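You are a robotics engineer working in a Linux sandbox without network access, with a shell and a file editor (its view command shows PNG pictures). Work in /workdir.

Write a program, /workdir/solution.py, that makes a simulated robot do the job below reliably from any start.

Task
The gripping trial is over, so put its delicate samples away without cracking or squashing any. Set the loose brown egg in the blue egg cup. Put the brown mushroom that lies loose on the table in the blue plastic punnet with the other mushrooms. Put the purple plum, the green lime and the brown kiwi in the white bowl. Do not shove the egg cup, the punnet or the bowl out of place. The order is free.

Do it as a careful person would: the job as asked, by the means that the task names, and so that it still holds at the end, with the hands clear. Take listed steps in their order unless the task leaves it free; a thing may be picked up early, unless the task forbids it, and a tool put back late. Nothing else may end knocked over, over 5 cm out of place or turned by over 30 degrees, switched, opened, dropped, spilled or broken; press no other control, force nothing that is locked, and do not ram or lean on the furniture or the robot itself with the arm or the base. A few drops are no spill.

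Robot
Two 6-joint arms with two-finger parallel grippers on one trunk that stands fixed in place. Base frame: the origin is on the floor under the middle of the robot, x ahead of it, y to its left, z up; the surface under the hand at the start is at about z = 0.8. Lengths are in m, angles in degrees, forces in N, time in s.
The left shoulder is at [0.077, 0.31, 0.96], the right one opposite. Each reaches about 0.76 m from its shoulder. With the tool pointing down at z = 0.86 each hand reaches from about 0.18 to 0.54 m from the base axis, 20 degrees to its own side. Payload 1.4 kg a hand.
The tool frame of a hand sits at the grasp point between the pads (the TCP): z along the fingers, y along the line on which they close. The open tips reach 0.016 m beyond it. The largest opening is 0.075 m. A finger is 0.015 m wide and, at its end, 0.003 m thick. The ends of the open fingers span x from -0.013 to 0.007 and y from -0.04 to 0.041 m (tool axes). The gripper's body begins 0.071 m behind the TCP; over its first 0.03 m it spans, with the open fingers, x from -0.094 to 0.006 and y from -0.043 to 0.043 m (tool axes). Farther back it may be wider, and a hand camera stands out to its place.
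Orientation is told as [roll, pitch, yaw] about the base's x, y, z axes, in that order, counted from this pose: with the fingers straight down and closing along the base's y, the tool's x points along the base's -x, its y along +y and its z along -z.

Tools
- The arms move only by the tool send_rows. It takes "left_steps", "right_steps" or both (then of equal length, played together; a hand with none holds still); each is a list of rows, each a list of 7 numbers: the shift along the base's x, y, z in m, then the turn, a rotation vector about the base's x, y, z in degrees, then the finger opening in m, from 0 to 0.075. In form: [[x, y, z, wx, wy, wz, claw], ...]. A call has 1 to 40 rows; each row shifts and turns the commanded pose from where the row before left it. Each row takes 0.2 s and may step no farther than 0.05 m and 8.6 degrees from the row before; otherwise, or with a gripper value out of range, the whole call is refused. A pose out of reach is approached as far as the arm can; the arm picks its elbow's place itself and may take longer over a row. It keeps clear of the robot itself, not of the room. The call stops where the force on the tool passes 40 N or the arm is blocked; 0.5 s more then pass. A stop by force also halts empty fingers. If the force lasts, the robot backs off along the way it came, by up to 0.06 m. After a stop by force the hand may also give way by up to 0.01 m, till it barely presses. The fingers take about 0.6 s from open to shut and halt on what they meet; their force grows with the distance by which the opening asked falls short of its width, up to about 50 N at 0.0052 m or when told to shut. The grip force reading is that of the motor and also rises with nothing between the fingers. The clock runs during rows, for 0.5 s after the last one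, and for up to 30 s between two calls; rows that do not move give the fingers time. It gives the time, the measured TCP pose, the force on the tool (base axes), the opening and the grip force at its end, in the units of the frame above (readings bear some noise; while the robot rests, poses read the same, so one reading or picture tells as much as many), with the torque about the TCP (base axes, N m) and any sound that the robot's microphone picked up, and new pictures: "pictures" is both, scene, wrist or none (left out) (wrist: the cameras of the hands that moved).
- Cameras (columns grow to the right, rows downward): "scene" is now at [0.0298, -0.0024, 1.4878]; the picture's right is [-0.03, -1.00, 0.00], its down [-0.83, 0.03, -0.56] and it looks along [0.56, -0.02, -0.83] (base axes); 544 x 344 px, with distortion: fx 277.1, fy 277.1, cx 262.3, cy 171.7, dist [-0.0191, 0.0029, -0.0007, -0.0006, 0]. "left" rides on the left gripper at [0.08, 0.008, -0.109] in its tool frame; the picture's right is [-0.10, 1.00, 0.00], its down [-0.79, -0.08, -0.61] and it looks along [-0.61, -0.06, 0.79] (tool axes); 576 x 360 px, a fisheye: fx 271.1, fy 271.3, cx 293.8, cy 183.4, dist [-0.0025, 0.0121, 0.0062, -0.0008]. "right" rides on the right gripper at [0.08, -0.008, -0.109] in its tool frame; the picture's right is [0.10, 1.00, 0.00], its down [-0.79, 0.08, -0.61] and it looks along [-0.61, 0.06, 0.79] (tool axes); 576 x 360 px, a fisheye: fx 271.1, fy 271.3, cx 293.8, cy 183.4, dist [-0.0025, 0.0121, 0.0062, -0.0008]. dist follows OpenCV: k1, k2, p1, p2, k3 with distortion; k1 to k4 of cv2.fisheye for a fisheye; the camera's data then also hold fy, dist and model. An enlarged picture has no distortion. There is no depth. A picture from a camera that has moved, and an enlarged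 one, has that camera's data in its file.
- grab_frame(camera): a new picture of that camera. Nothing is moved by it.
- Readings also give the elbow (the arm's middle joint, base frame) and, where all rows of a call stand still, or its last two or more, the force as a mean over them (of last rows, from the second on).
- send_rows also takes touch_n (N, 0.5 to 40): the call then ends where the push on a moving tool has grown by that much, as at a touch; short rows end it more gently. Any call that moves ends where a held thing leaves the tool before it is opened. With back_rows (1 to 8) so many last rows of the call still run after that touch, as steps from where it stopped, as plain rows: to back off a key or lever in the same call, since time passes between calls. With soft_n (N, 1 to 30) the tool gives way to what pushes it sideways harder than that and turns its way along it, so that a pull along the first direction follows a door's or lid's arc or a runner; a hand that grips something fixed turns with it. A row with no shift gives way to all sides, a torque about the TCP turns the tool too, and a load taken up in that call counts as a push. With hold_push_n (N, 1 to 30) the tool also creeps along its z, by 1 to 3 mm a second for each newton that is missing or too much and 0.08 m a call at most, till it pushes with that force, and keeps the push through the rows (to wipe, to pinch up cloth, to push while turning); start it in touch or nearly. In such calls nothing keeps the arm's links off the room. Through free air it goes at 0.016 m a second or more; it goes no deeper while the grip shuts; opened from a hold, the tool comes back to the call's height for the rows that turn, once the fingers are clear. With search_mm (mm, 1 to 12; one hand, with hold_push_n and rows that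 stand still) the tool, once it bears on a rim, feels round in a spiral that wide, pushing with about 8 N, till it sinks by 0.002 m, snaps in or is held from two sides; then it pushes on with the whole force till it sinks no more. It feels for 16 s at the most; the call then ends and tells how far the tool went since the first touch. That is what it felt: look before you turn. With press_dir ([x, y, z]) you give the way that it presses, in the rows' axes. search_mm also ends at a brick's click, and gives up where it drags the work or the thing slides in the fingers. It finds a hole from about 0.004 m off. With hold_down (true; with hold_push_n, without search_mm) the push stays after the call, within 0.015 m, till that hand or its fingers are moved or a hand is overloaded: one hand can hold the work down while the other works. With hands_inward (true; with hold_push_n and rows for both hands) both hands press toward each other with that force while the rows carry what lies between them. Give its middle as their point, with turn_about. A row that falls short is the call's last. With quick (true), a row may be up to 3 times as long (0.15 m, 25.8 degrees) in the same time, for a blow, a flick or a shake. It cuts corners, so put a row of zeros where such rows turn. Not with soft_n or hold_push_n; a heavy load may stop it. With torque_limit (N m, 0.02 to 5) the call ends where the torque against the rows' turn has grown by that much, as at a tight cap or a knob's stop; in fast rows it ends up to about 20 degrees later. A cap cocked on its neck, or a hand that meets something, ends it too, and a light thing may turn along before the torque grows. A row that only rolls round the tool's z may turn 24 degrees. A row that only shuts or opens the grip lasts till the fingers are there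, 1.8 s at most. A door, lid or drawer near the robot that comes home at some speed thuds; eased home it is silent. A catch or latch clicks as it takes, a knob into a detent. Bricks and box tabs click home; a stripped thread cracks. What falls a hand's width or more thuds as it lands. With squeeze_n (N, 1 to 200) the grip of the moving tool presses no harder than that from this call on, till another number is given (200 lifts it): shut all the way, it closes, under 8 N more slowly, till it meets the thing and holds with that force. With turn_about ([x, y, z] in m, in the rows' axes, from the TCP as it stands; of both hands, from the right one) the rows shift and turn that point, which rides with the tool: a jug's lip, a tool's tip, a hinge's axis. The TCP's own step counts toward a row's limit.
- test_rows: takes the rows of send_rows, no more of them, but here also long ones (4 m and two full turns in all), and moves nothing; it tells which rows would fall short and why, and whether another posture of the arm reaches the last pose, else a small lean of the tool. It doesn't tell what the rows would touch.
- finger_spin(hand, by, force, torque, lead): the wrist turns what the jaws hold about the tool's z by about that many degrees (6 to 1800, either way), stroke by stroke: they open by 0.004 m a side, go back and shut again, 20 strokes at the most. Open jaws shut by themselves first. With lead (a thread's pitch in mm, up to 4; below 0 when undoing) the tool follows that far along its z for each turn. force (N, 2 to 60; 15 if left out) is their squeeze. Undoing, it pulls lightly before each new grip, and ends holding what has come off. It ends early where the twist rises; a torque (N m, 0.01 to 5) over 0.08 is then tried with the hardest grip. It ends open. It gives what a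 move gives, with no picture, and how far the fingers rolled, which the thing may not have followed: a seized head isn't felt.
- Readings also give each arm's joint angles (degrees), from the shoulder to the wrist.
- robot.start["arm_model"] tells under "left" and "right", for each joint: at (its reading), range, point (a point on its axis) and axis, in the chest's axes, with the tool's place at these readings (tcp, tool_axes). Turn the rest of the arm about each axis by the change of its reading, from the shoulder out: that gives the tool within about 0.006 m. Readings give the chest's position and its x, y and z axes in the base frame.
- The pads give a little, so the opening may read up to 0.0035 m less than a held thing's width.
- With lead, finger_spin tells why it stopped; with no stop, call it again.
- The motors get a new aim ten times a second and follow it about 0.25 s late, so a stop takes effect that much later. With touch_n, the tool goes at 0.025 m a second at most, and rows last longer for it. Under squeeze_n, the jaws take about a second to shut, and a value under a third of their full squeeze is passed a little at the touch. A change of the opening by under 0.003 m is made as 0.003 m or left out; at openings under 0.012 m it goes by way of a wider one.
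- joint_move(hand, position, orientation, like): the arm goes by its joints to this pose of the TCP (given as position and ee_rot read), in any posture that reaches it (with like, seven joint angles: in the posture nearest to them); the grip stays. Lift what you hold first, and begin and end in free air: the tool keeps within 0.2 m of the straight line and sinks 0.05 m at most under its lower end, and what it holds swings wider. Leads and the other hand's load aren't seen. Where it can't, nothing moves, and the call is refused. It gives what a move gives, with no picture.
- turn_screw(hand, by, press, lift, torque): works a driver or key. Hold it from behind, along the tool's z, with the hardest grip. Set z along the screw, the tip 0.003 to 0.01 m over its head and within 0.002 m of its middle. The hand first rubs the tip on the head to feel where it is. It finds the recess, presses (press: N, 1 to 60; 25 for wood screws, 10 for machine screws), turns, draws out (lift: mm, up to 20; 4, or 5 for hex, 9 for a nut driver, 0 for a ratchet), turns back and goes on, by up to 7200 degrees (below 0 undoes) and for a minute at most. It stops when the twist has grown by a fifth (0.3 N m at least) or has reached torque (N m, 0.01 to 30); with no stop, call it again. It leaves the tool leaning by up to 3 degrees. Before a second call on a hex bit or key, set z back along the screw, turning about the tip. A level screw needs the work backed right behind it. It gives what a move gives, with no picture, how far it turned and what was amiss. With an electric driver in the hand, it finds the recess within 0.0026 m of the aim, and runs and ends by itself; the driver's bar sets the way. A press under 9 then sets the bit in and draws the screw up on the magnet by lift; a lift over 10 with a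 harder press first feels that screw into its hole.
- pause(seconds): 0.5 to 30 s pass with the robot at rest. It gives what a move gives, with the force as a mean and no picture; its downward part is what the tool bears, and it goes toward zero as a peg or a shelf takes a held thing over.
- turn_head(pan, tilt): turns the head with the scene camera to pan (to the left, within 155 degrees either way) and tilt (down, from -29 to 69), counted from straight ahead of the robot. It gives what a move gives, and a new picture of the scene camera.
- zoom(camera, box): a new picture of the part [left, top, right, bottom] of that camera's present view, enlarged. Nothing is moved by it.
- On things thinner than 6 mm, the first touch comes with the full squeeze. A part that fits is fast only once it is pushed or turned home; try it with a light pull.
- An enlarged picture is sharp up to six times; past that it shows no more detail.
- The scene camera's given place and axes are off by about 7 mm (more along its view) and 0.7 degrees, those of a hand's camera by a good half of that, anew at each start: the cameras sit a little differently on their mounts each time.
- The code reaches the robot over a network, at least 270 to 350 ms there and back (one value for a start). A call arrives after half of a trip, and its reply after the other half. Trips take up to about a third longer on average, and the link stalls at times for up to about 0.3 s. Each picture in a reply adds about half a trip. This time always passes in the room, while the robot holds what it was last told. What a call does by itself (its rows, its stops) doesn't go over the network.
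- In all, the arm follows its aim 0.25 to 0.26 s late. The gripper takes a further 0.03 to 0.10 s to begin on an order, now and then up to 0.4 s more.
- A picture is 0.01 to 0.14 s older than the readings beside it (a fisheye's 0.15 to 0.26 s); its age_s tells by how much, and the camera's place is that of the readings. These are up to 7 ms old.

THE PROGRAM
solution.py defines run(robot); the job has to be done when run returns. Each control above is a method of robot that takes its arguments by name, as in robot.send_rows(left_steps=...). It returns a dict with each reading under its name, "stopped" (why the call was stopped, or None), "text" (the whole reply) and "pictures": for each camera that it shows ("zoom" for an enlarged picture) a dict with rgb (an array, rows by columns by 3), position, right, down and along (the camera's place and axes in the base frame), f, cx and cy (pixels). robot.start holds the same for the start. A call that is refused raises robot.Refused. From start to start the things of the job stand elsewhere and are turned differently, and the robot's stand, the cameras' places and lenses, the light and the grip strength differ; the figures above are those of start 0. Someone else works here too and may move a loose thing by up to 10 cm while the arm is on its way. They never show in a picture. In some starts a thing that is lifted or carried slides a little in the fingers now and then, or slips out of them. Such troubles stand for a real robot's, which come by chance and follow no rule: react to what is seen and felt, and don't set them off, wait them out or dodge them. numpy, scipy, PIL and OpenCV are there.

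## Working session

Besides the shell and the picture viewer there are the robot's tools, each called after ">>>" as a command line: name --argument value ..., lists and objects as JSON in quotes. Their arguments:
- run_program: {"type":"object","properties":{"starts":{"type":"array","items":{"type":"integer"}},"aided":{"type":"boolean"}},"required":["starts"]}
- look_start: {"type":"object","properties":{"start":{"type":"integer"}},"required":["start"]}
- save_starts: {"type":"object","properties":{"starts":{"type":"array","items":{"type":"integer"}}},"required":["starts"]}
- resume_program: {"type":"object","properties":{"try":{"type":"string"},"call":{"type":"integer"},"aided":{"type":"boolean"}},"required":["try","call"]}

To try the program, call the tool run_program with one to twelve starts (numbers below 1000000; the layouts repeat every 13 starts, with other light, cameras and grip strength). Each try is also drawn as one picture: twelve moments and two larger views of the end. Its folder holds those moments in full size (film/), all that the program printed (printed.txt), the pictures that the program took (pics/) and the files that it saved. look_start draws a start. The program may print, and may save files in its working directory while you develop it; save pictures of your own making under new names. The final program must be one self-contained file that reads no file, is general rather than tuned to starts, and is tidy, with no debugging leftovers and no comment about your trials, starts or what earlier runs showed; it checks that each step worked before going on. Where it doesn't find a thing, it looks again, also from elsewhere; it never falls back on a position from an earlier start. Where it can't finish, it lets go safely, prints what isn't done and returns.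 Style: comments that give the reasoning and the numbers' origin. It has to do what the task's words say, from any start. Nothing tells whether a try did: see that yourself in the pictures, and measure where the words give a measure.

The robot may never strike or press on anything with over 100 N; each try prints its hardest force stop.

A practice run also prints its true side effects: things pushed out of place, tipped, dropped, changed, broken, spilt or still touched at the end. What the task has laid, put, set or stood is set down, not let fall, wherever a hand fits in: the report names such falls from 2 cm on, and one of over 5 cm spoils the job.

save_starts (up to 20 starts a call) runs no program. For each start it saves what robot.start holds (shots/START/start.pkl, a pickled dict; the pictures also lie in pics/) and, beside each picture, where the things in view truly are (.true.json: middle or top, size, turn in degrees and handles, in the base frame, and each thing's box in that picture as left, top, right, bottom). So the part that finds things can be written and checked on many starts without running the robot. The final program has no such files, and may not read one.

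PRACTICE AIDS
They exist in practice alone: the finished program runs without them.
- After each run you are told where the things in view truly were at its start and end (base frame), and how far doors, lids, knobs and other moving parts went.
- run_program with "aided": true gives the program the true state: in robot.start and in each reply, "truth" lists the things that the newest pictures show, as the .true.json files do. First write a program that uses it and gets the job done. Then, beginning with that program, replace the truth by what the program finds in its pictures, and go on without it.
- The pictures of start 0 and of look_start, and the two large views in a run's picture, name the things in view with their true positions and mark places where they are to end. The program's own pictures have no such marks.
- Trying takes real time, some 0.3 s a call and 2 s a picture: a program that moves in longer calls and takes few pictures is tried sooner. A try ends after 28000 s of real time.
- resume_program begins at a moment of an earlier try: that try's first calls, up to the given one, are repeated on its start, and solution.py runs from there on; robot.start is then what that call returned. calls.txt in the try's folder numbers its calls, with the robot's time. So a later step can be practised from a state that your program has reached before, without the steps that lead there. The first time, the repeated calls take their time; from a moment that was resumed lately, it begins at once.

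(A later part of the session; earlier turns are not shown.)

```bash
cd /workdir; wc -l src/*.py; cat src/a_base.py src/b_see.py
```

```text
  180 src/a_base.py
  471 src/b_see.py
  202 src/c_arm.py
  188 src/d_plan.py
  477 src/e_job.py
 1518 total
"""Put the egg in its cup, the loose mushroom in the punnet and the three fruits in the bowl.

The scene camera finds everything by colour, and known shapes are fitted to the outlines.  Grasps and
set-down poses are chosen on a height map of the table.  The hand camera measures each thing and each
vessel again from close by, because the scene camera is only good to about a centimetre and things may
be moved.  The arms cannot feel forces as small as those that shove a bowl, so all is done by sight.
"""
from dataclasses import dataclass, field, replace

import cv2
import numpy as np
from scipy import ndimage
from scipy.optimize import linear_sum_assignment
from scipy.spatial.transform import Rotation

TABLE = 0.8                       # height of the table top, from the task
UP = np.array([0.0, 0.0, 1.0])
DOWN = np.diag([-1.0, 1.0, -1.0])  # the tool's axes (columns) at roll = pitch = yaw = 0
OPEN = 0.075                      # the largest opening

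EGG, MUSHROOM, PLUM, LIME, KIWI = "egg", "mushroom", "plum", "lime", "kiwi"
CUP, PUNNET, BOWL = "egg cup", "punnet", "bowl"
FILLING = "mushroom in the punnet"
VESSELS = (PUNNET, BOWL, CUP)
HOME = {KIWI: BOWL, LIME: BOWL, PLUM: BOWL, MUSHROOM: PUNNET, EGG: CUP}


def unit(v):
    v = np.asarray(v, float)
    return v / np.linalg.norm(v, axis=-1, keepdims=True)


def turn(vector):
    """Rotation matrix of a rotation vector in radians."""
    return cv2.Rodrigues(np.asarray(vector, float))[0]


def turn_between(a, b):
    """Rotation vector in degrees that takes the axes a to the axes b."""
    return Rotation.from_matrix(b @ np.swapaxes(a, -1, -2)).as_rotvec(degrees=True)


def length(v):
    return np.linalg.norm(v, axis=-1)


def orientations(headings, pitches, rolls=(0,)):
    """Tool axes for all combinations (degrees).  The camera trails the heading; a pitch over 0 swings
    the fingers forward and the camera down; a roll tilts the line on which the fingers close."""
    grid = np.stack(np.meshgrid(headings, rolls, np.negative(pitches)), -1).reshape(-1, 3)
    return Rotation.from_euler("ZXY", grid, degrees=True).as_matrix() @ DOWN


# ---------------------------------------------------------------------------------------------------
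# Shapes: clouds of surface points.  All sizes (m) are measured on the things themselves.
# ---------------------------------------------------------------------------------------------------

def ovoid(radii, step, power=2.0, taper=0.0):
    """A rounded body about its middle; power > 2 makes it barrel-like, taper thins its +x end."""
    count = int(4 * np.pi * np.mean(radii) ** 2 / step ** 2)
    x = np.linspace(-1, 1, count)
    around = np.arange(count) * np.pi * (3 - np.sqrt(5))
    ring = np.sqrt(1 - x ** 2)
    p = np.stack([x, ring * np.cos(around), ring * np.sin(around)], 1)
    p /= ((np.abs(x) ** power + ring ** power) ** (1 / power))[:, None]
    p[:, 1:] *= 1 - taper * p[:, :1]
    return p * radii


def resample(line, step):
    """Points about `step` apart along a polyline, its corners included."""
    line = np.asarray(line, float)
    parts = [np.linspace(a, b, max(1, int(np.ceil(np.linalg.norm(b - a) / step))), endpoint=False)
             for a, b in zip(line, line[1:])]
    return np.vstack(parts + [line[-1:]])


def lathe(profile, step, core=(0.0, 0.0)):
    """A profile of (radius, height) swept round a point, or round a rectangle of half sides `core`."""
    rings = []
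    for radius, height in resample(profile, step):
        around = np.linspace(0, 2 * np.pi, 4 * int(2 + 1.6 * radius / step) + 1) + 1e-6
        way = np.stack([np.cos(around), np.sin(around)], 1)
        ring = resample(radius * way + np.sign(way) * core, step)
        rings.append(np.column_stack([ring, np.full(len(ring), height)]))
    return np.vstack(rings)


def mushroom_shape(step):
    stem = lathe([(0.0, -0.0238), (0.009, -0.0238), (0.009, -0.012)], step)
    return np.vstack([ovoid(RADII[MUSHROOM], step), stem])


# Half sizes along a thing's own x (its long axis), y and z.  A mushroom's origin is its cap's middle.
RADII = {EGG: (0.0286, 0.0211, 0.0211), MUSHROOM: (0.0230, 0.0230, 0.0138), PLUM: (0.0277, 0.0254, 0.0250),
         LIME: (0.0283, 0.0238, 0.0230), KIWI: (0.0325, 0.0260, 0.0225), FILLING: (0.019, 0.019, 0.017)}
PUNNET_CORE = (0.050, 0.075)
# Vessels as (radius, height) from the middle of the foot, up the outside to the rim and down the inside.
PROFILE = {
    CUP: [(0.0205, 0.0), (0.021, 0.003), (0.0105, 0.016), (0.0105, 0.025), (0.018, 0.029), (0.0228, 0.036),
          (0.025, 0.061), (0.0238, 0.062), (0.0225, 0.061), (0.0183, 0.048), (0.013, 0.038), (0.0, 0.031)],
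    BOWL: [(0.033, 0.0), (0.033, 0.006), (0.047, 0.014), (0.060, 0.029), (0.070, 0.049), (0.0748, 0.066),
           (0.073, 0.068), (0.071, 0.066), (0.066, 0.049), (0.056, 0.031), (0.044, 0.018), (0.030, 0.011),
           (0.0, 0.011)],
    PUNNET: [(0.005, 0.0), (0.011, 0.046), (0.015, 0.046), (0.015, 0.050), (0.009, 0.050), (0.003, 0.003)],
}
RIM = {name: max(height for _, height in profile) for name, profile in PROFILE.items()}
EGG_SEATS = (0.060, 0.068)   # height of the egg's middle in the cup, with its thin end down and up
SHAPES = {
    EGG: lambda step: ovoid(RADII[EGG], step, taper=0.17),
    MUSHROOM: mushroom_shape,
    PLUM: lambda step: ovoid(RADII[PLUM], step, power=2.4),
    LIME: lambda step: ovoid(RADII[LIME], step, power=2.6),
    KIWI: lambda step: ovoid(RADII[KIWI], step, power=2.9),
    FILLING: lambda step: ovoid(RADII[FILLING], step),
    CUP: lambda step: lathe(PROFILE[CUP], step),
    BOWL: lambda step: lathe(PROFILE[BOWL], step),
    PUNNET: lambda step: lathe(PROFILE[PUNNET], step, PUNNET_CORE),
}
DENSE = {name: shape(0.0015) for name, shape in SHAPES.items()}   # for the height map
SPARSE = {name: shape(0.007) for name, shape in SHAPES.items()}   # for clearances
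# What is sure to show in a thing's own colour.  The mushroom's stem is white.  The walls under the rims
# mirror the wood, so that their colour may end anywhere between rim and foot.
COLOURED = {**{name: shape(0.0025) for name, shape in SHAPES.items()}, MUSHROOM: ovoid(RADII[MUSHROOM], 0.002),
            BOWL: lathe(PROFILE[BOWL][5:8], 0.004), PUNNET: lathe(PROFILE[PUNNET][2:4], 0.007, PUNNET_CORE)}
WALLED = {name: np.vstack([COLOURED[name], SPARSE[name]]) for name in (BOWL, PUNNET)}
SILHOUETTE = {**COLOURED, **WALLED}
ROUGHNESS = {MUSHROOM: 0.001, PLUM: 0.0005, LIME: 0.0005, KIWI: 0.0005}   # against the shapes; others 0.2 mm


@dataclass
class Thing:
    name: str
    position: np.ndarray
    axes: np.ndarray = field(default_factory=lambda: np.eye(3))
    outlines: tuple = ()   # its sightings at this place, newest first

    def points(self, clouds):
        return self.position + clouds[self.name] @ self.axes.T

    def out_of(self, position, axes):
        """The thing in the base frame, if it is now given in a frame with this pose."""
        return Thing(self.name, position + axes @ self.position, axes @ self.axes)

    def into(self, position, axes):
        """The thing in a frame with this pose."""
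        return Thing(self.name, (self.position - position) @ axes, axes.T @ self.axes)


# A finger is a wedge.  Rows: z in the tool frame, x of its back edge, its thickness outwards.
FINGER = np.array([(0.0133, -0.0060, 0.0026), (0.0, -0.0173, 0.0045), (-0.020, -0.0300, 0.0094),
                   (-0.035, -0.0395, 0.0163), (-0.050, -0.075, 0.028), (-0.064, -0.098, 0.035)])
FINGER_FRONT = 0.007   # x of the straight edge, on the camera's side
FINGER_TIP = 0.016     # z of its rounded end
CAMERA = np.array([0.087, 0.0, -0.118])   # the middle of the hand camera's housing


def finger_edges(opening, side, step, rows=FINGER):
    """A finger's four long edges: front inner, front outer, back inner, back outer."""
    z, back, thick = resample(rows, step).T
    front, inner = np.full_like(z, FINGER_FRONT), np.full_like(z, opening / 2)
    return [np.stack([x, side * y, z], 1) for x in (front, back) for y in (inner, inner + thick)]


def hand_shape(opening):
    """Surface points of the hand in the tool frame: fingers, camera on its stalk, body and wrist."""
    parts = []
    for side in (1, -1):
        edges = finger_edges(opening, side, 0.010, np.vstack([(FINGER_TIP, *FINGER[0, 1:]), FINGER[1:]]))
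        parts += edges + [(edges[1] + edges[3]) / 2]
    for middle, radii, step in ((CAMERA, (0.019, 0.026, 0.019), 0.014),
                                ((-0.044, 0, -0.080), (0.058, 0.050, 0.016), 0.028),
                                ((-0.044, 0, -0.180), (0.060, 0.060, 0.060), 0.040)):
        parts.append(middle + ovoid(radii, step))
    parts.append(resample([(-0.01, 0, -0.118), (0.07, 0, -0.118)], 0.012))
    return np.vstack(parts)


class Setback(Exception):
    """A step did not work out; the job goes on from a fresh look at the table."""


# ---------------------------------------------------------------------------------------------------
# Seeing
# ---------------------------------------------------------------------------------------------------

# Colours are told as logarithms (brightness, red/green, green/blue) less those of the table's wood.
# That takes out the light and the camera's cast, and leaves a shadow with nearly the wood's own hue.
WOOD = np.array([4.5, 0.20, 0.28])   # a first guess, which each picture improves
TINT = {EGG: (-0.28, 0.16, 0.04), MUSHROOM: (-0.90, 0.18, 0.10), KIWI: (-0.90, 0.13, 0.35),
        LIME: (-0.70, -0.27, 0.78), PLUM: (-1.00, 0.37, -0.30), FILLING: (-0.70, 0.18, 0.10)}
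TINT_SPREAD = {EGG: (0.22, 0.05, 0.05), MUSHROOM: (0.22, 0.05, 0.06), KIWI: (0.35, 0.05, 0.09),
               LIME: (0.45, 0.12, 0.30), PLUM: (0.40, 0.13, 0.13), FILLING: (0.5, 0.1, 0.15)}
BOWL_VIEW = TABLE + 0.135   # to a camera below this height the bowl merges with the white wall behind it


@dataclass
class Outline:
    """Rays from a camera that graze a thing, and how far the edge may be off (radians)."""
    origin: np.ndarray
    rays: np.ndarray
    blur: float
    traced: bool = False   # along the picture's edges, not along the end of a colour


@dataclass
class Lump:
    """A round part of a mask: the pixel at its middle and the radius of its largest circle in pixels."""
    mask: np.ndarray
    middle: np.ndarray
    radius: float


def disc(radius):
    size = 2 * max(1, round(radius)) + 1
    return cv2.getStructuringElement(cv2.MORPH_ELLIPSE, (size, size))


def gap_to(mask):
    """Each pixel's distance from the mask."""
    return cv2.distanceTransform((~mask).astype(np.uint8), cv2.DIST_L2, 5)


def filled(mask, radius):
    """The mask without cracks and holes (highlights, the white inside of the cup)."""
    return ndimage.binary_fill_holes(cv2.morphologyEx(mask.astype(np.uint8), cv2.MORPH_CLOSE, disc(radius)))


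def cleaned(mask, radius):
    """The same, and without specks."""
    return filled(cv2.morphologyEx(mask.astype(np.uint8), cv2.MORPH_OPEN, disc(1)), radius)


def main_parts(mask, share):
    """The connected parts of a mask that have at least this share of the largest one's area."""
    labels, _ = ndimage.label(mask)
    sizes = np.bincount(labels[mask], minlength=1)
    return mask & (sizes >= share * sizes.max())[labels]


class Picture:
    """A picture with its camera's geometry and its colours relative to the wood.

    A hand camera's place is taken from where the arm is believed to be, not from its raw readings.
    """

    def __init__(self, data, wood=WOOD, arm=None):
        self.arm = arm
        self.size = data["rgb"].shape[:2]
        self.f, self.centre = data["f"], np.array([data["cx"], data["cy"]])
        self.fisheye = data.get("model") == "fisheye"
        dist = list(data.get("dist", [0, 0]))
        # Radial distortion as a polynomial; the tangential part stays under half a pixel.
        self.bend = (dist[:4] if self.fisheye else dist[:2])[::-1] + [1.0]
        self.origin = np.array(data["position"])
        self.axes = np.array([data["right"], data["down"], data["along"]])
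        self.held = None
        if arm:
            self.origin = arm.position + arm.twist @ (self.origin - arm.read_position) + arm.axes @ arm.mount
            self.axes = self.axes @ arm.twist.T
            self.held = arm.held and arm.held.out_of(arm.position, arm.axes)
        # Blurring tames the grain; adding 6 keeps the grain of black parts from looking like colour.
        self.blur = 0.6 + self.f / 1500
        self.rgb = cv2.GaussianBlur(data["rgb"].astype(np.float32), (0, 0), self.blur)
        logs = np.log(self.rgb + 6)
        colour = np.dstack([logs.mean(2), logs[..., 0] - logs[..., 1], logs[..., 1] - logs[..., 2]])
        self.wood = self.wood_colour(colour, wood)
        self.light, self.red, self.yellow = np.moveaxis(colour - self.wood, 2, 0)
        self.hand = np.zeros(self.size, bool) if arm is None else self.hand_mask()

    def pixels(self, points):
        c = (np.asarray(points) - self.origin) @ self.axes.T
        off = np.hypot(c[..., 0], c[..., 1]) + 1e-9
        r = np.arctan2(off, c[..., 2]) if self.fisheye else off / np.maximum(c[..., 2], 0.2 * off)
        r = r * np.polyval(self.bend, np.minimum(r, 1.5) ** 2)
        return self.centre + self.f * c[..., :2] * (r / off)[..., None]

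    def rays(self, pixels):
        p = (np.asarray(pixels, float) - self.centre) / self.f
        r = bent = length(p)[..., None] + 1e-9
        for _ in range(5):
            r = bent / np.polyval(self.bend, r ** 2)
        theta = r if self.fisheye else np.arctan(r)
        return np.concatenate([p / bent * np.sin(theta), np.cos(theta)], -1) @ self.axes

    def on_level(self, pixels, height):
        """Where the pixels' rays meet a level plane (far away for rays that do not descend)."""
        rays = self.rays(pixels)
        return self.origin + rays * (height - self.origin[2]) / np.minimum(rays[..., 2:], -0.02)

    def scale(self, point):
        """Pixels per metre at a point."""
        way = np.asarray(point) - self.origin
        return self.f / (length(way) if self.fisheye else max(way @ self.axes[2], 0.03))

    def shows(self, points):
        """Which of the points lie in the frame and are not hidden by the hand."""
        u, v = self.pixels(points).round().astype(int).T
        inside = (u >= 0) & (u < self.size[1]) & (v >= 0) & (v < self.size[0])
        return inside & ~self.hand[v * inside, u * inside]

    def wood_colour(self, colour, guess):
        """The commonest hue near the guess among the pixels that look at the table in front of the robot."""
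        v, u = np.mgrid[0:self.size[0]:4, 0:self.size[1]:4]
        spot = self.on_level(np.stack([u, v], -1), TABLE)
        sample = colour[v, u][(spot[..., 0] > 0.25) & (spot[..., 0] < 0.8) & (np.abs(spot[..., 1]) < 0.6)]
        wood = guess
        for window in (0.12, 0.08, 0.05):
            near = sample[(np.abs(sample[:, 1:] - wood[1:]) < window).all(1)]
< truncated lines 317-394 >
..., np.moveaxis(pixels, -1, 0)[::-1], order=0) > 2 + self.f / 110

    def outline(self, mask, hidden=False):
        """The mask's true edge: not where the hand, the frame or something hidden cuts it, nor its dents."""
        if mask.sum() < 20:
            return None
        contours, _ = cv2.findContours(mask.astype(np.uint8), cv2.RETR_EXTERNAL, cv2.CHAIN_APPROX_NONE)
        edge = np.vstack(contours)[:, 0]
        # The edge runs half a pixel outside the middles of the mask's last pixels.
        rays = self.rays(edge + 0.5 * unit(edge - edge.mean(0) + 1e-6))
        convex = graze(rays, rays)[0] > -2.0 / self.f
        kept = convex & self.unhidden(edge, hidden)
        count = round(80 * kept.mean())
        if count < 12:
            return None
        return Outline(self.origin, rays[kept][np.linspace(0, kept.sum() - 1, count).astype(int)], self.blur / self.f)

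    def trace(self, thing, reach, hidden):
        """The smooth path of most contrast within `reach` metres of a thing's silhouette (dynamic programming)."""
        corners = cv2.convexHull(self.pixels(thing.points(SILHOUETTE)).astype(np.float32))[:, 0]
        corners = np.vstack([corners, corners[:1]])
        way = np.concatenate([[0], np.cumsum(length(np.diff(corners, axis=0)))])
        ring = np.column_stack([np.interp(np.arange(80) * way[-1] / 80, way, part) for part in corners.T])
        outward = unit((np.roll(ring, -1, 0) - np.roll(ring, 1, 0))[:, ::-1] * [1, -1])
        reach = max(reach * self.scale(thing.position), 3)
        offsets = np.arange(-reach, reach, self.blur / 2)
        pixels = (ring[:, None] + offsets[:, None] * outward[:, None]).astype(np.float32)
        visible = self.unhidden(pixels, hidden)
        # Scaled so that a sharp edge gives its height in grey levels; grain gives about 5.
        contrast = 6 * visible * length(np.gradient(cv2.remap(self.rgb, pixels, None, cv2.INTER_LINEAR), axis=1))
        bends = ((offsets[:, None] - offsets) / (0.35 * way[-1] / 80)) ** 2
        total, choices = np.zeros(len(offsets)), []
        for gain in np.tile(np.log1p(contrast / 8), (3, 1)):   # of three laps, the middle one has no loose ends
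            choices.append((total - bends).argmax(1))
            total = (total - bends).max(1) + gain
        path = [total.argmax()]
        for choice in choices[:0:-1]:
            path.append(choice[path[-1]])
        picks = np.arange(80), np.array(path[::-1][80:160])
        kept = contrast[picks] > 12
        if kept.sum() < max(20, 0.5 * visible[picks].sum()):
            return None
        return Outline(self.origin, self.rays(pixels[picks][kept]), self.blur / self.f, traced=True)


def assign(costs, limit):
    """The cheapest pairing of rows with columns, as {row: column}; no pair may cost more than the limit."""
    costs = np.array(costs, float)
    if not costs.size:
        return {}
    pairs = zip(*linear_sum_assignment(np.minimum(costs, limit)))
    return {row: column for row, column in pairs if costs[row, column] < limit}


def recognise(picture, things, gate):
    """Outlines of those things that show within `gate` metres of where they are expected, by name."""
    things = things + [picture.held] if picture.held else things
    things = [thing for thing in things if picture.shows(thing.points(SPARSE)).mean() > 0.2]
    distance = {thing.name: length(thing.position - picture.origin) for thing in things}
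    masks = {}

    round_ones = [thing for thing in things if thing.name in TINT]
    if round_ones:
        radii = [picture.scale(thing.position) * np.median(RADII[thing.name]) for thing in round_ones]
        lumps = picture.lumps(picture.produce(), max(3, 0.45 * min(radii)))
        # Besides its colour and place, a lump's size tells; a half hidden one may look much smaller.
        costs = [[picture.tint_misfit(lump.mask, thing.name) / 4
                  + 9 * (length(lump.middle - picture.pixels(thing.position)) / picture.scale(thing.position)
                         / gate) ** 2
                  + (np.log(lump.radius / radius) / (0.15 if lump.radius > radius else 0.3)) ** 2
                  for lump in lumps] for thing, radius in zip(round_ones, radii)]
        masks = {round_ones[i].name: lumps[j].mask for i, j in assign(costs, 16).items()}

    # Cup and punnet share one colour: each blue pixel goes to the one that is expected nearer to it.
    vessels = {thing.name: thing for thing in things if thing.name in VESSELS}
    gaps = {name: gap_to(picture.cover(thing.points(SPARSE))) / picture.scale(thing.position)
            for name, thing in vessels.items()}
    blue = cleaned(picture.blue(), picture.f / 300)
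    for name, gap in gaps.items():
        if name != BOWL:
            nearest = np.min([gaps[other] for other in gaps if other != BOWL], 0)
            masks[name] = main_parts(blue & (gap == nearest) & (gap < gate), 0.15)
        elif picture.origin[2] > BOWL_VIEW:
            masks[name] = main_parts(cleaned(picture.white(), picture.f / 300) & (gap < gate), 0.15)

    outlines = {}
    for name, mask in masks.items():
        if name in (CUP, PUNNET):
            hidden = blue & ~mask
        else:
            hidden = np.any([masks[other] for other in masks if distance[other] < distance[name]]
                            + [np.zeros_like(mask)], 0)
        if name in gaps:
            hidden = hidden | (gaps[name] >= gate)
        if name != FILLING and (outline := picture.outline(mask, hidden)):
            outlines[name] = outline
    return outlines


def graze(rays, body):
    """How far each ray passes outside the silhouette of a convex body (points told from the rays' origin).

    Also gives the silhouette's outward normal and the point on the ray there.
    """
    middle = unit(body.mean(0))
    across = unit(np.cross(middle, np.eye(3)[np.abs(middle).argmin()]))
    flat = body @ np.stack([across, np.cross(middle, across)], 1) / np.maximum(body @ middle, 1e-3)[:, None]
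    first = body[cv2.convexHull(flat.astype(np.float32), returnPoints=False)[:, 0]]
    second = np.roll(first, -1, 0)
    normals = unit(np.cross(second, first) + 1e-15)
    side = (rays @ normals.T).argmax(1)
    first, second, normals = first[side], second[side], normals[side]
    before, after = length(np.cross(rays, first)), length(np.cross(rays, second))
    depth = (length(first) * after + length(second) * before + 1e-12) / (before + after + 1e-12)
    return depth * (rays * normals).sum(1), normals, depth[:, None] * rays


def edge_miss(thing, origin, rays, swell, traced):
    """The same for a thing's outline.  A colour that ends on a vessel's wall is no miss, and has no normal."""
    miss, normal, place = graze(rays, thing.points(SILHOUETTE if traced else COLOURED) - origin)
    outside = miss > swell
    if thing.name in WALLED and not traced:
        miss[outside], normal[outside], place[outside] = graze(rays[outside], thing.points(WALLED) - origin)
    telling = ~outside | (miss > swell)
    return (miss - swell) * telling, normal * telling[:, None], place


@dataclass
class Fit:
    things: list
    misses: list          # for each thing, the median miss of its newest outline (m)
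    shift: np.ndarray     # how the camera had to be moved
    twist: np.ndarray     # and turned about the pivot
    cost: float


def fit(things, spreads, pivot=np.zeros(3), camera_spread=np.zeros(6)):
    """Move and turn things, and the camera, until their shapes fill their outlines (robust Gauss-Newton).

    A spread says how far a guess may be off along and about the base's axes (m, radians).  The newest
    outlines are all from the one camera.  Older ones may be offset, so they only tell how a thing is turned.
    """
    # Each row of unknowns is a shift, a turn and a swell: a colour may end a millimetre outside or inside an
    # edge, while a traced edge is as true as the shape.
    rows = [[*camera_spread, 0.0]] + [[*spread, 0.0] for spread in spreads]
    links = []
    for i, thing in enumerate(things, 1):
        for age, outline in enumerate(thing.outlines):
            noise = 0.0003 + 0.7 * outline.blur * length(thing.position - outline.origin)
            links.append((i, len(rows) if age else 0, len(rows), outline, noise))
            swell = ROUGHNESS.get(thing.name, 0.0002) if outline.traced else 0.001
            rows.append([0.015 * bool(age)] * 3 + [0.0] * 3 + [np.hypot(noise - 0.0003, swell)])
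    spread = np.array(rows)
    x = np.zeros_like(spread)   # in units of the spreads

    def posed(i, change):
        thing = things[i - 1]
        return replace(thing, position=thing.position + change[i, :3], axes=turn(change[i, 3:6]) @ thing.axes)

    for coarse in [*np.geomspace(0.012, 0.0005, 14), 0, 0, 0, 0]:
        change = x * spread
        slopes, misses, weights, medians, cost = [], [], [], [], 0.0
        for i, camera, own, outline, noise in links:
            thing, twist, centre = posed(i, change), turn(change[camera, 3:6]), pivot + change[camera, :3]
            origin = centre + twist @ (outline.origin - pivot)
            miss, normal, place = edge_miss(thing, origin, outline.rays @ twist.T, change[own, 6], outline.traced)
            slope = np.zeros((len(miss), *x.shape))
            slope[:, i, :6] = -np.hstack([normal, np.cross(origin + place - thing.position, normal)])
            slope[:, camera, :6] = np.hstack([normal, np.cross(origin + place - centre, normal)])
            slope[:, own, 6] = -length(normal)
            # Cauchy's loss lets stray parts of an edge go; about five neighbouring rays share one error.
            tolerance = max(coarse, noise)
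            stray = 1 + (miss / (1.5 * tolerance)) ** 2
            slopes.append((slope * spread).reshape(len(miss), -1))
            misses.append(miss)
            weights.append(1 / (5 * tolerance ** 2 * stray))
            cost += 1.5 ** 2 / 5 * np.log(stray).sum()
            if camera == 0:
                medians.append(float(np.median(np.abs(miss))))
        # The same loss on the things' places lets one go that has been moved, rather than the camera.
        trust = np.ones_like(x)
        trust[1:len(things) + 1, :2] = 1 / (1 + (x[1:len(things) + 1, :2] ** 2).sum(1, keepdims=True) / 4)
        slope, miss, weight = np.vstack(slopes), np.concatenate(misses), np.concatenate(weights)
        normal_matrix = slope.T @ (weight[:, None] * slope) + np.diag(trust.ravel())
        x -= np.linalg.solve(normal_matrix, slope.T @ (weight * miss) + (trust * x).ravel()).reshape(x.shape)
    change = x * spread
    return Fit([posed(i + 1, change) for i in range(len(things))], medians, change[0, :3], turn(change[0, 3:6]),
               cost + (trust * x ** 2).sum())


def sharpened(picture, thing, outline, others):
    """A thing's outline along the picture's own edges, if they fit its shape; else the one by colour, if any.

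    Colour ends a millimetre or two inside a glossy edge, which would put the cup a centimetre too far away,
    and in an overexposed picture the egg has the wood's colour.
    """
    hidden = np.any([picture.cover(other.points(SPARSE)) for other in others if picture.shows(other.points(SPARSE)).any()
                     and length(other.position - picture.origin) < length(thing.position - picture.origin)]
                    + [picture.hand], 0)
    spread = np.array([0.01, 0.01, 0.01, 0.05, 0.05, 0.05]) if thing.name in VESSELS else [0.01] * 3 + [0.2] * 3
    best, most = outline, 0
    for traced in (outline, picture.trace(thing, 0.012, hidden)):
        posed = thing
        for _ in range(2):
            if traced:
                posed = fit([replace(posed, outlines=(traced,))], [spread]).things[0]
                traced = picture.trace(posed, 0.003, hidden)
        if traced:
            miss = graze(traced.rays, posed.points(SILHOUETTE) - picture.origin)[0]
            agreeing = (np.abs(miss - np.median(miss)) < 0.001).sum()
            if agreeing > max(most, 0.7 * len(miss)):
                best, most = traced, agreeing
    return best


def resting_spread(name, across):
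    """Spread of a thing that rests on the table: it can slide, and swing round unless it is round."""
    swing = {CUP: 0.0, BOWL: 0.0, MUSHROOM: 0.0, PUNNET: 0.08}.get(name, 0.4)
    tip = 0.0 if name in VESSELS else 0.1
    return np.array([across, across, 0.0003 if name in VESSELS else 0.001, tip, tip, swing])


def best_lie(thing, across):
    """Fit a thing from each way that it can lie on the table, and return the best Fit."""
    level = [(heading, 0, 0.0) for heading in range(0, 180, 45)]
    lies = {KIWI: level, LIME: level, PUNNET: [(heading, 0, 0.0) for heading in range(0, 180, 15)],
            # An egg lies with its thin end dipping by about 10 degrees, unless it leans on something.
            EGG: [(heading, dip, doubt) for heading in range(0, 360, 45)
                  for dip, doubt in ((10, 0.0), (45, 6.0), (-40, 6.0))],
            PLUM: [(0, 90, 0.0)] + [(heading, 0, 3.0) for heading in range(0, 180, 45)],
            MUSHROOM: [(0, 0, 0.0)] + [(heading, 65, 6.0) for heading in range(0, 360, 45)]}
    fits = []
    for heading, dip, doubt in lies.get(thing.name, [(0, 0, 0.0)]):
        axes = Rotation.from_euler("ZY", [heading, dip], degrees=True).as_matrix()
        height = TABLE - (SPARSE[thing.name] @ axes[2]).min()
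        spread = resting_spread(thing.name, across)
        if doubt:
            spread[2:] = 0.002, 0.3, 0.3, 0.4
        result = fit([replace(thing, position=np.array([*thing.position[:2], height]), axes=axes)], [spread])
        fits.append(replace(result, cost=result.cost + doubt))
    return min(fits, key=lambda result: result.cost)


def camera_mount(picture, arm):
    """How far a hand camera sits from its given place (tool axes), found from the fingers' outlines.

    The score is the contrast across the expected outline: the fingers are darker than their background.
    """
    def contrast(shifts):
        total = -0.01 * ((shifts / 0.004) ** 2).sum(1)   # the mounts vary by about 4 mm
        for side in (1, -1):
            _, outer, inner, _ = finger_edges(arm.opening, side, 0.003, FINGER[:4])
            rim = np.vstack([outer[::-1], resample([(FINGER_FRONT, *inner[0, 1:]), inner[0]], 0.003)[:-1], inner])
            pixels = picture.pixels(arm.position + (rim - shifts[:, None]) @ arm.axes.T)
            outward = unit(np.gradient(pixels, axis=1)[..., ::-1] * [-side, side])
            outside, inside = (ndimage.map_coordinates(picture.light, (pixels + way * outward).T[::-1], order=1)
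                               for way in (1.5, -1.5))
            total = total + np.tanh((outside - inside) / 0.6).mean(0) / 2
        return total

    best = np.zeros(3)
    for step, reach in ((0.0015, 8), (0.0005, 3), (0.0002, 2)):
        shifts = best + step * (np.indices([2 * reach + 1] * 3).reshape(3, -1).T - reach)
        best = shifts[contrast(shifts).argmax()]
    return best
```

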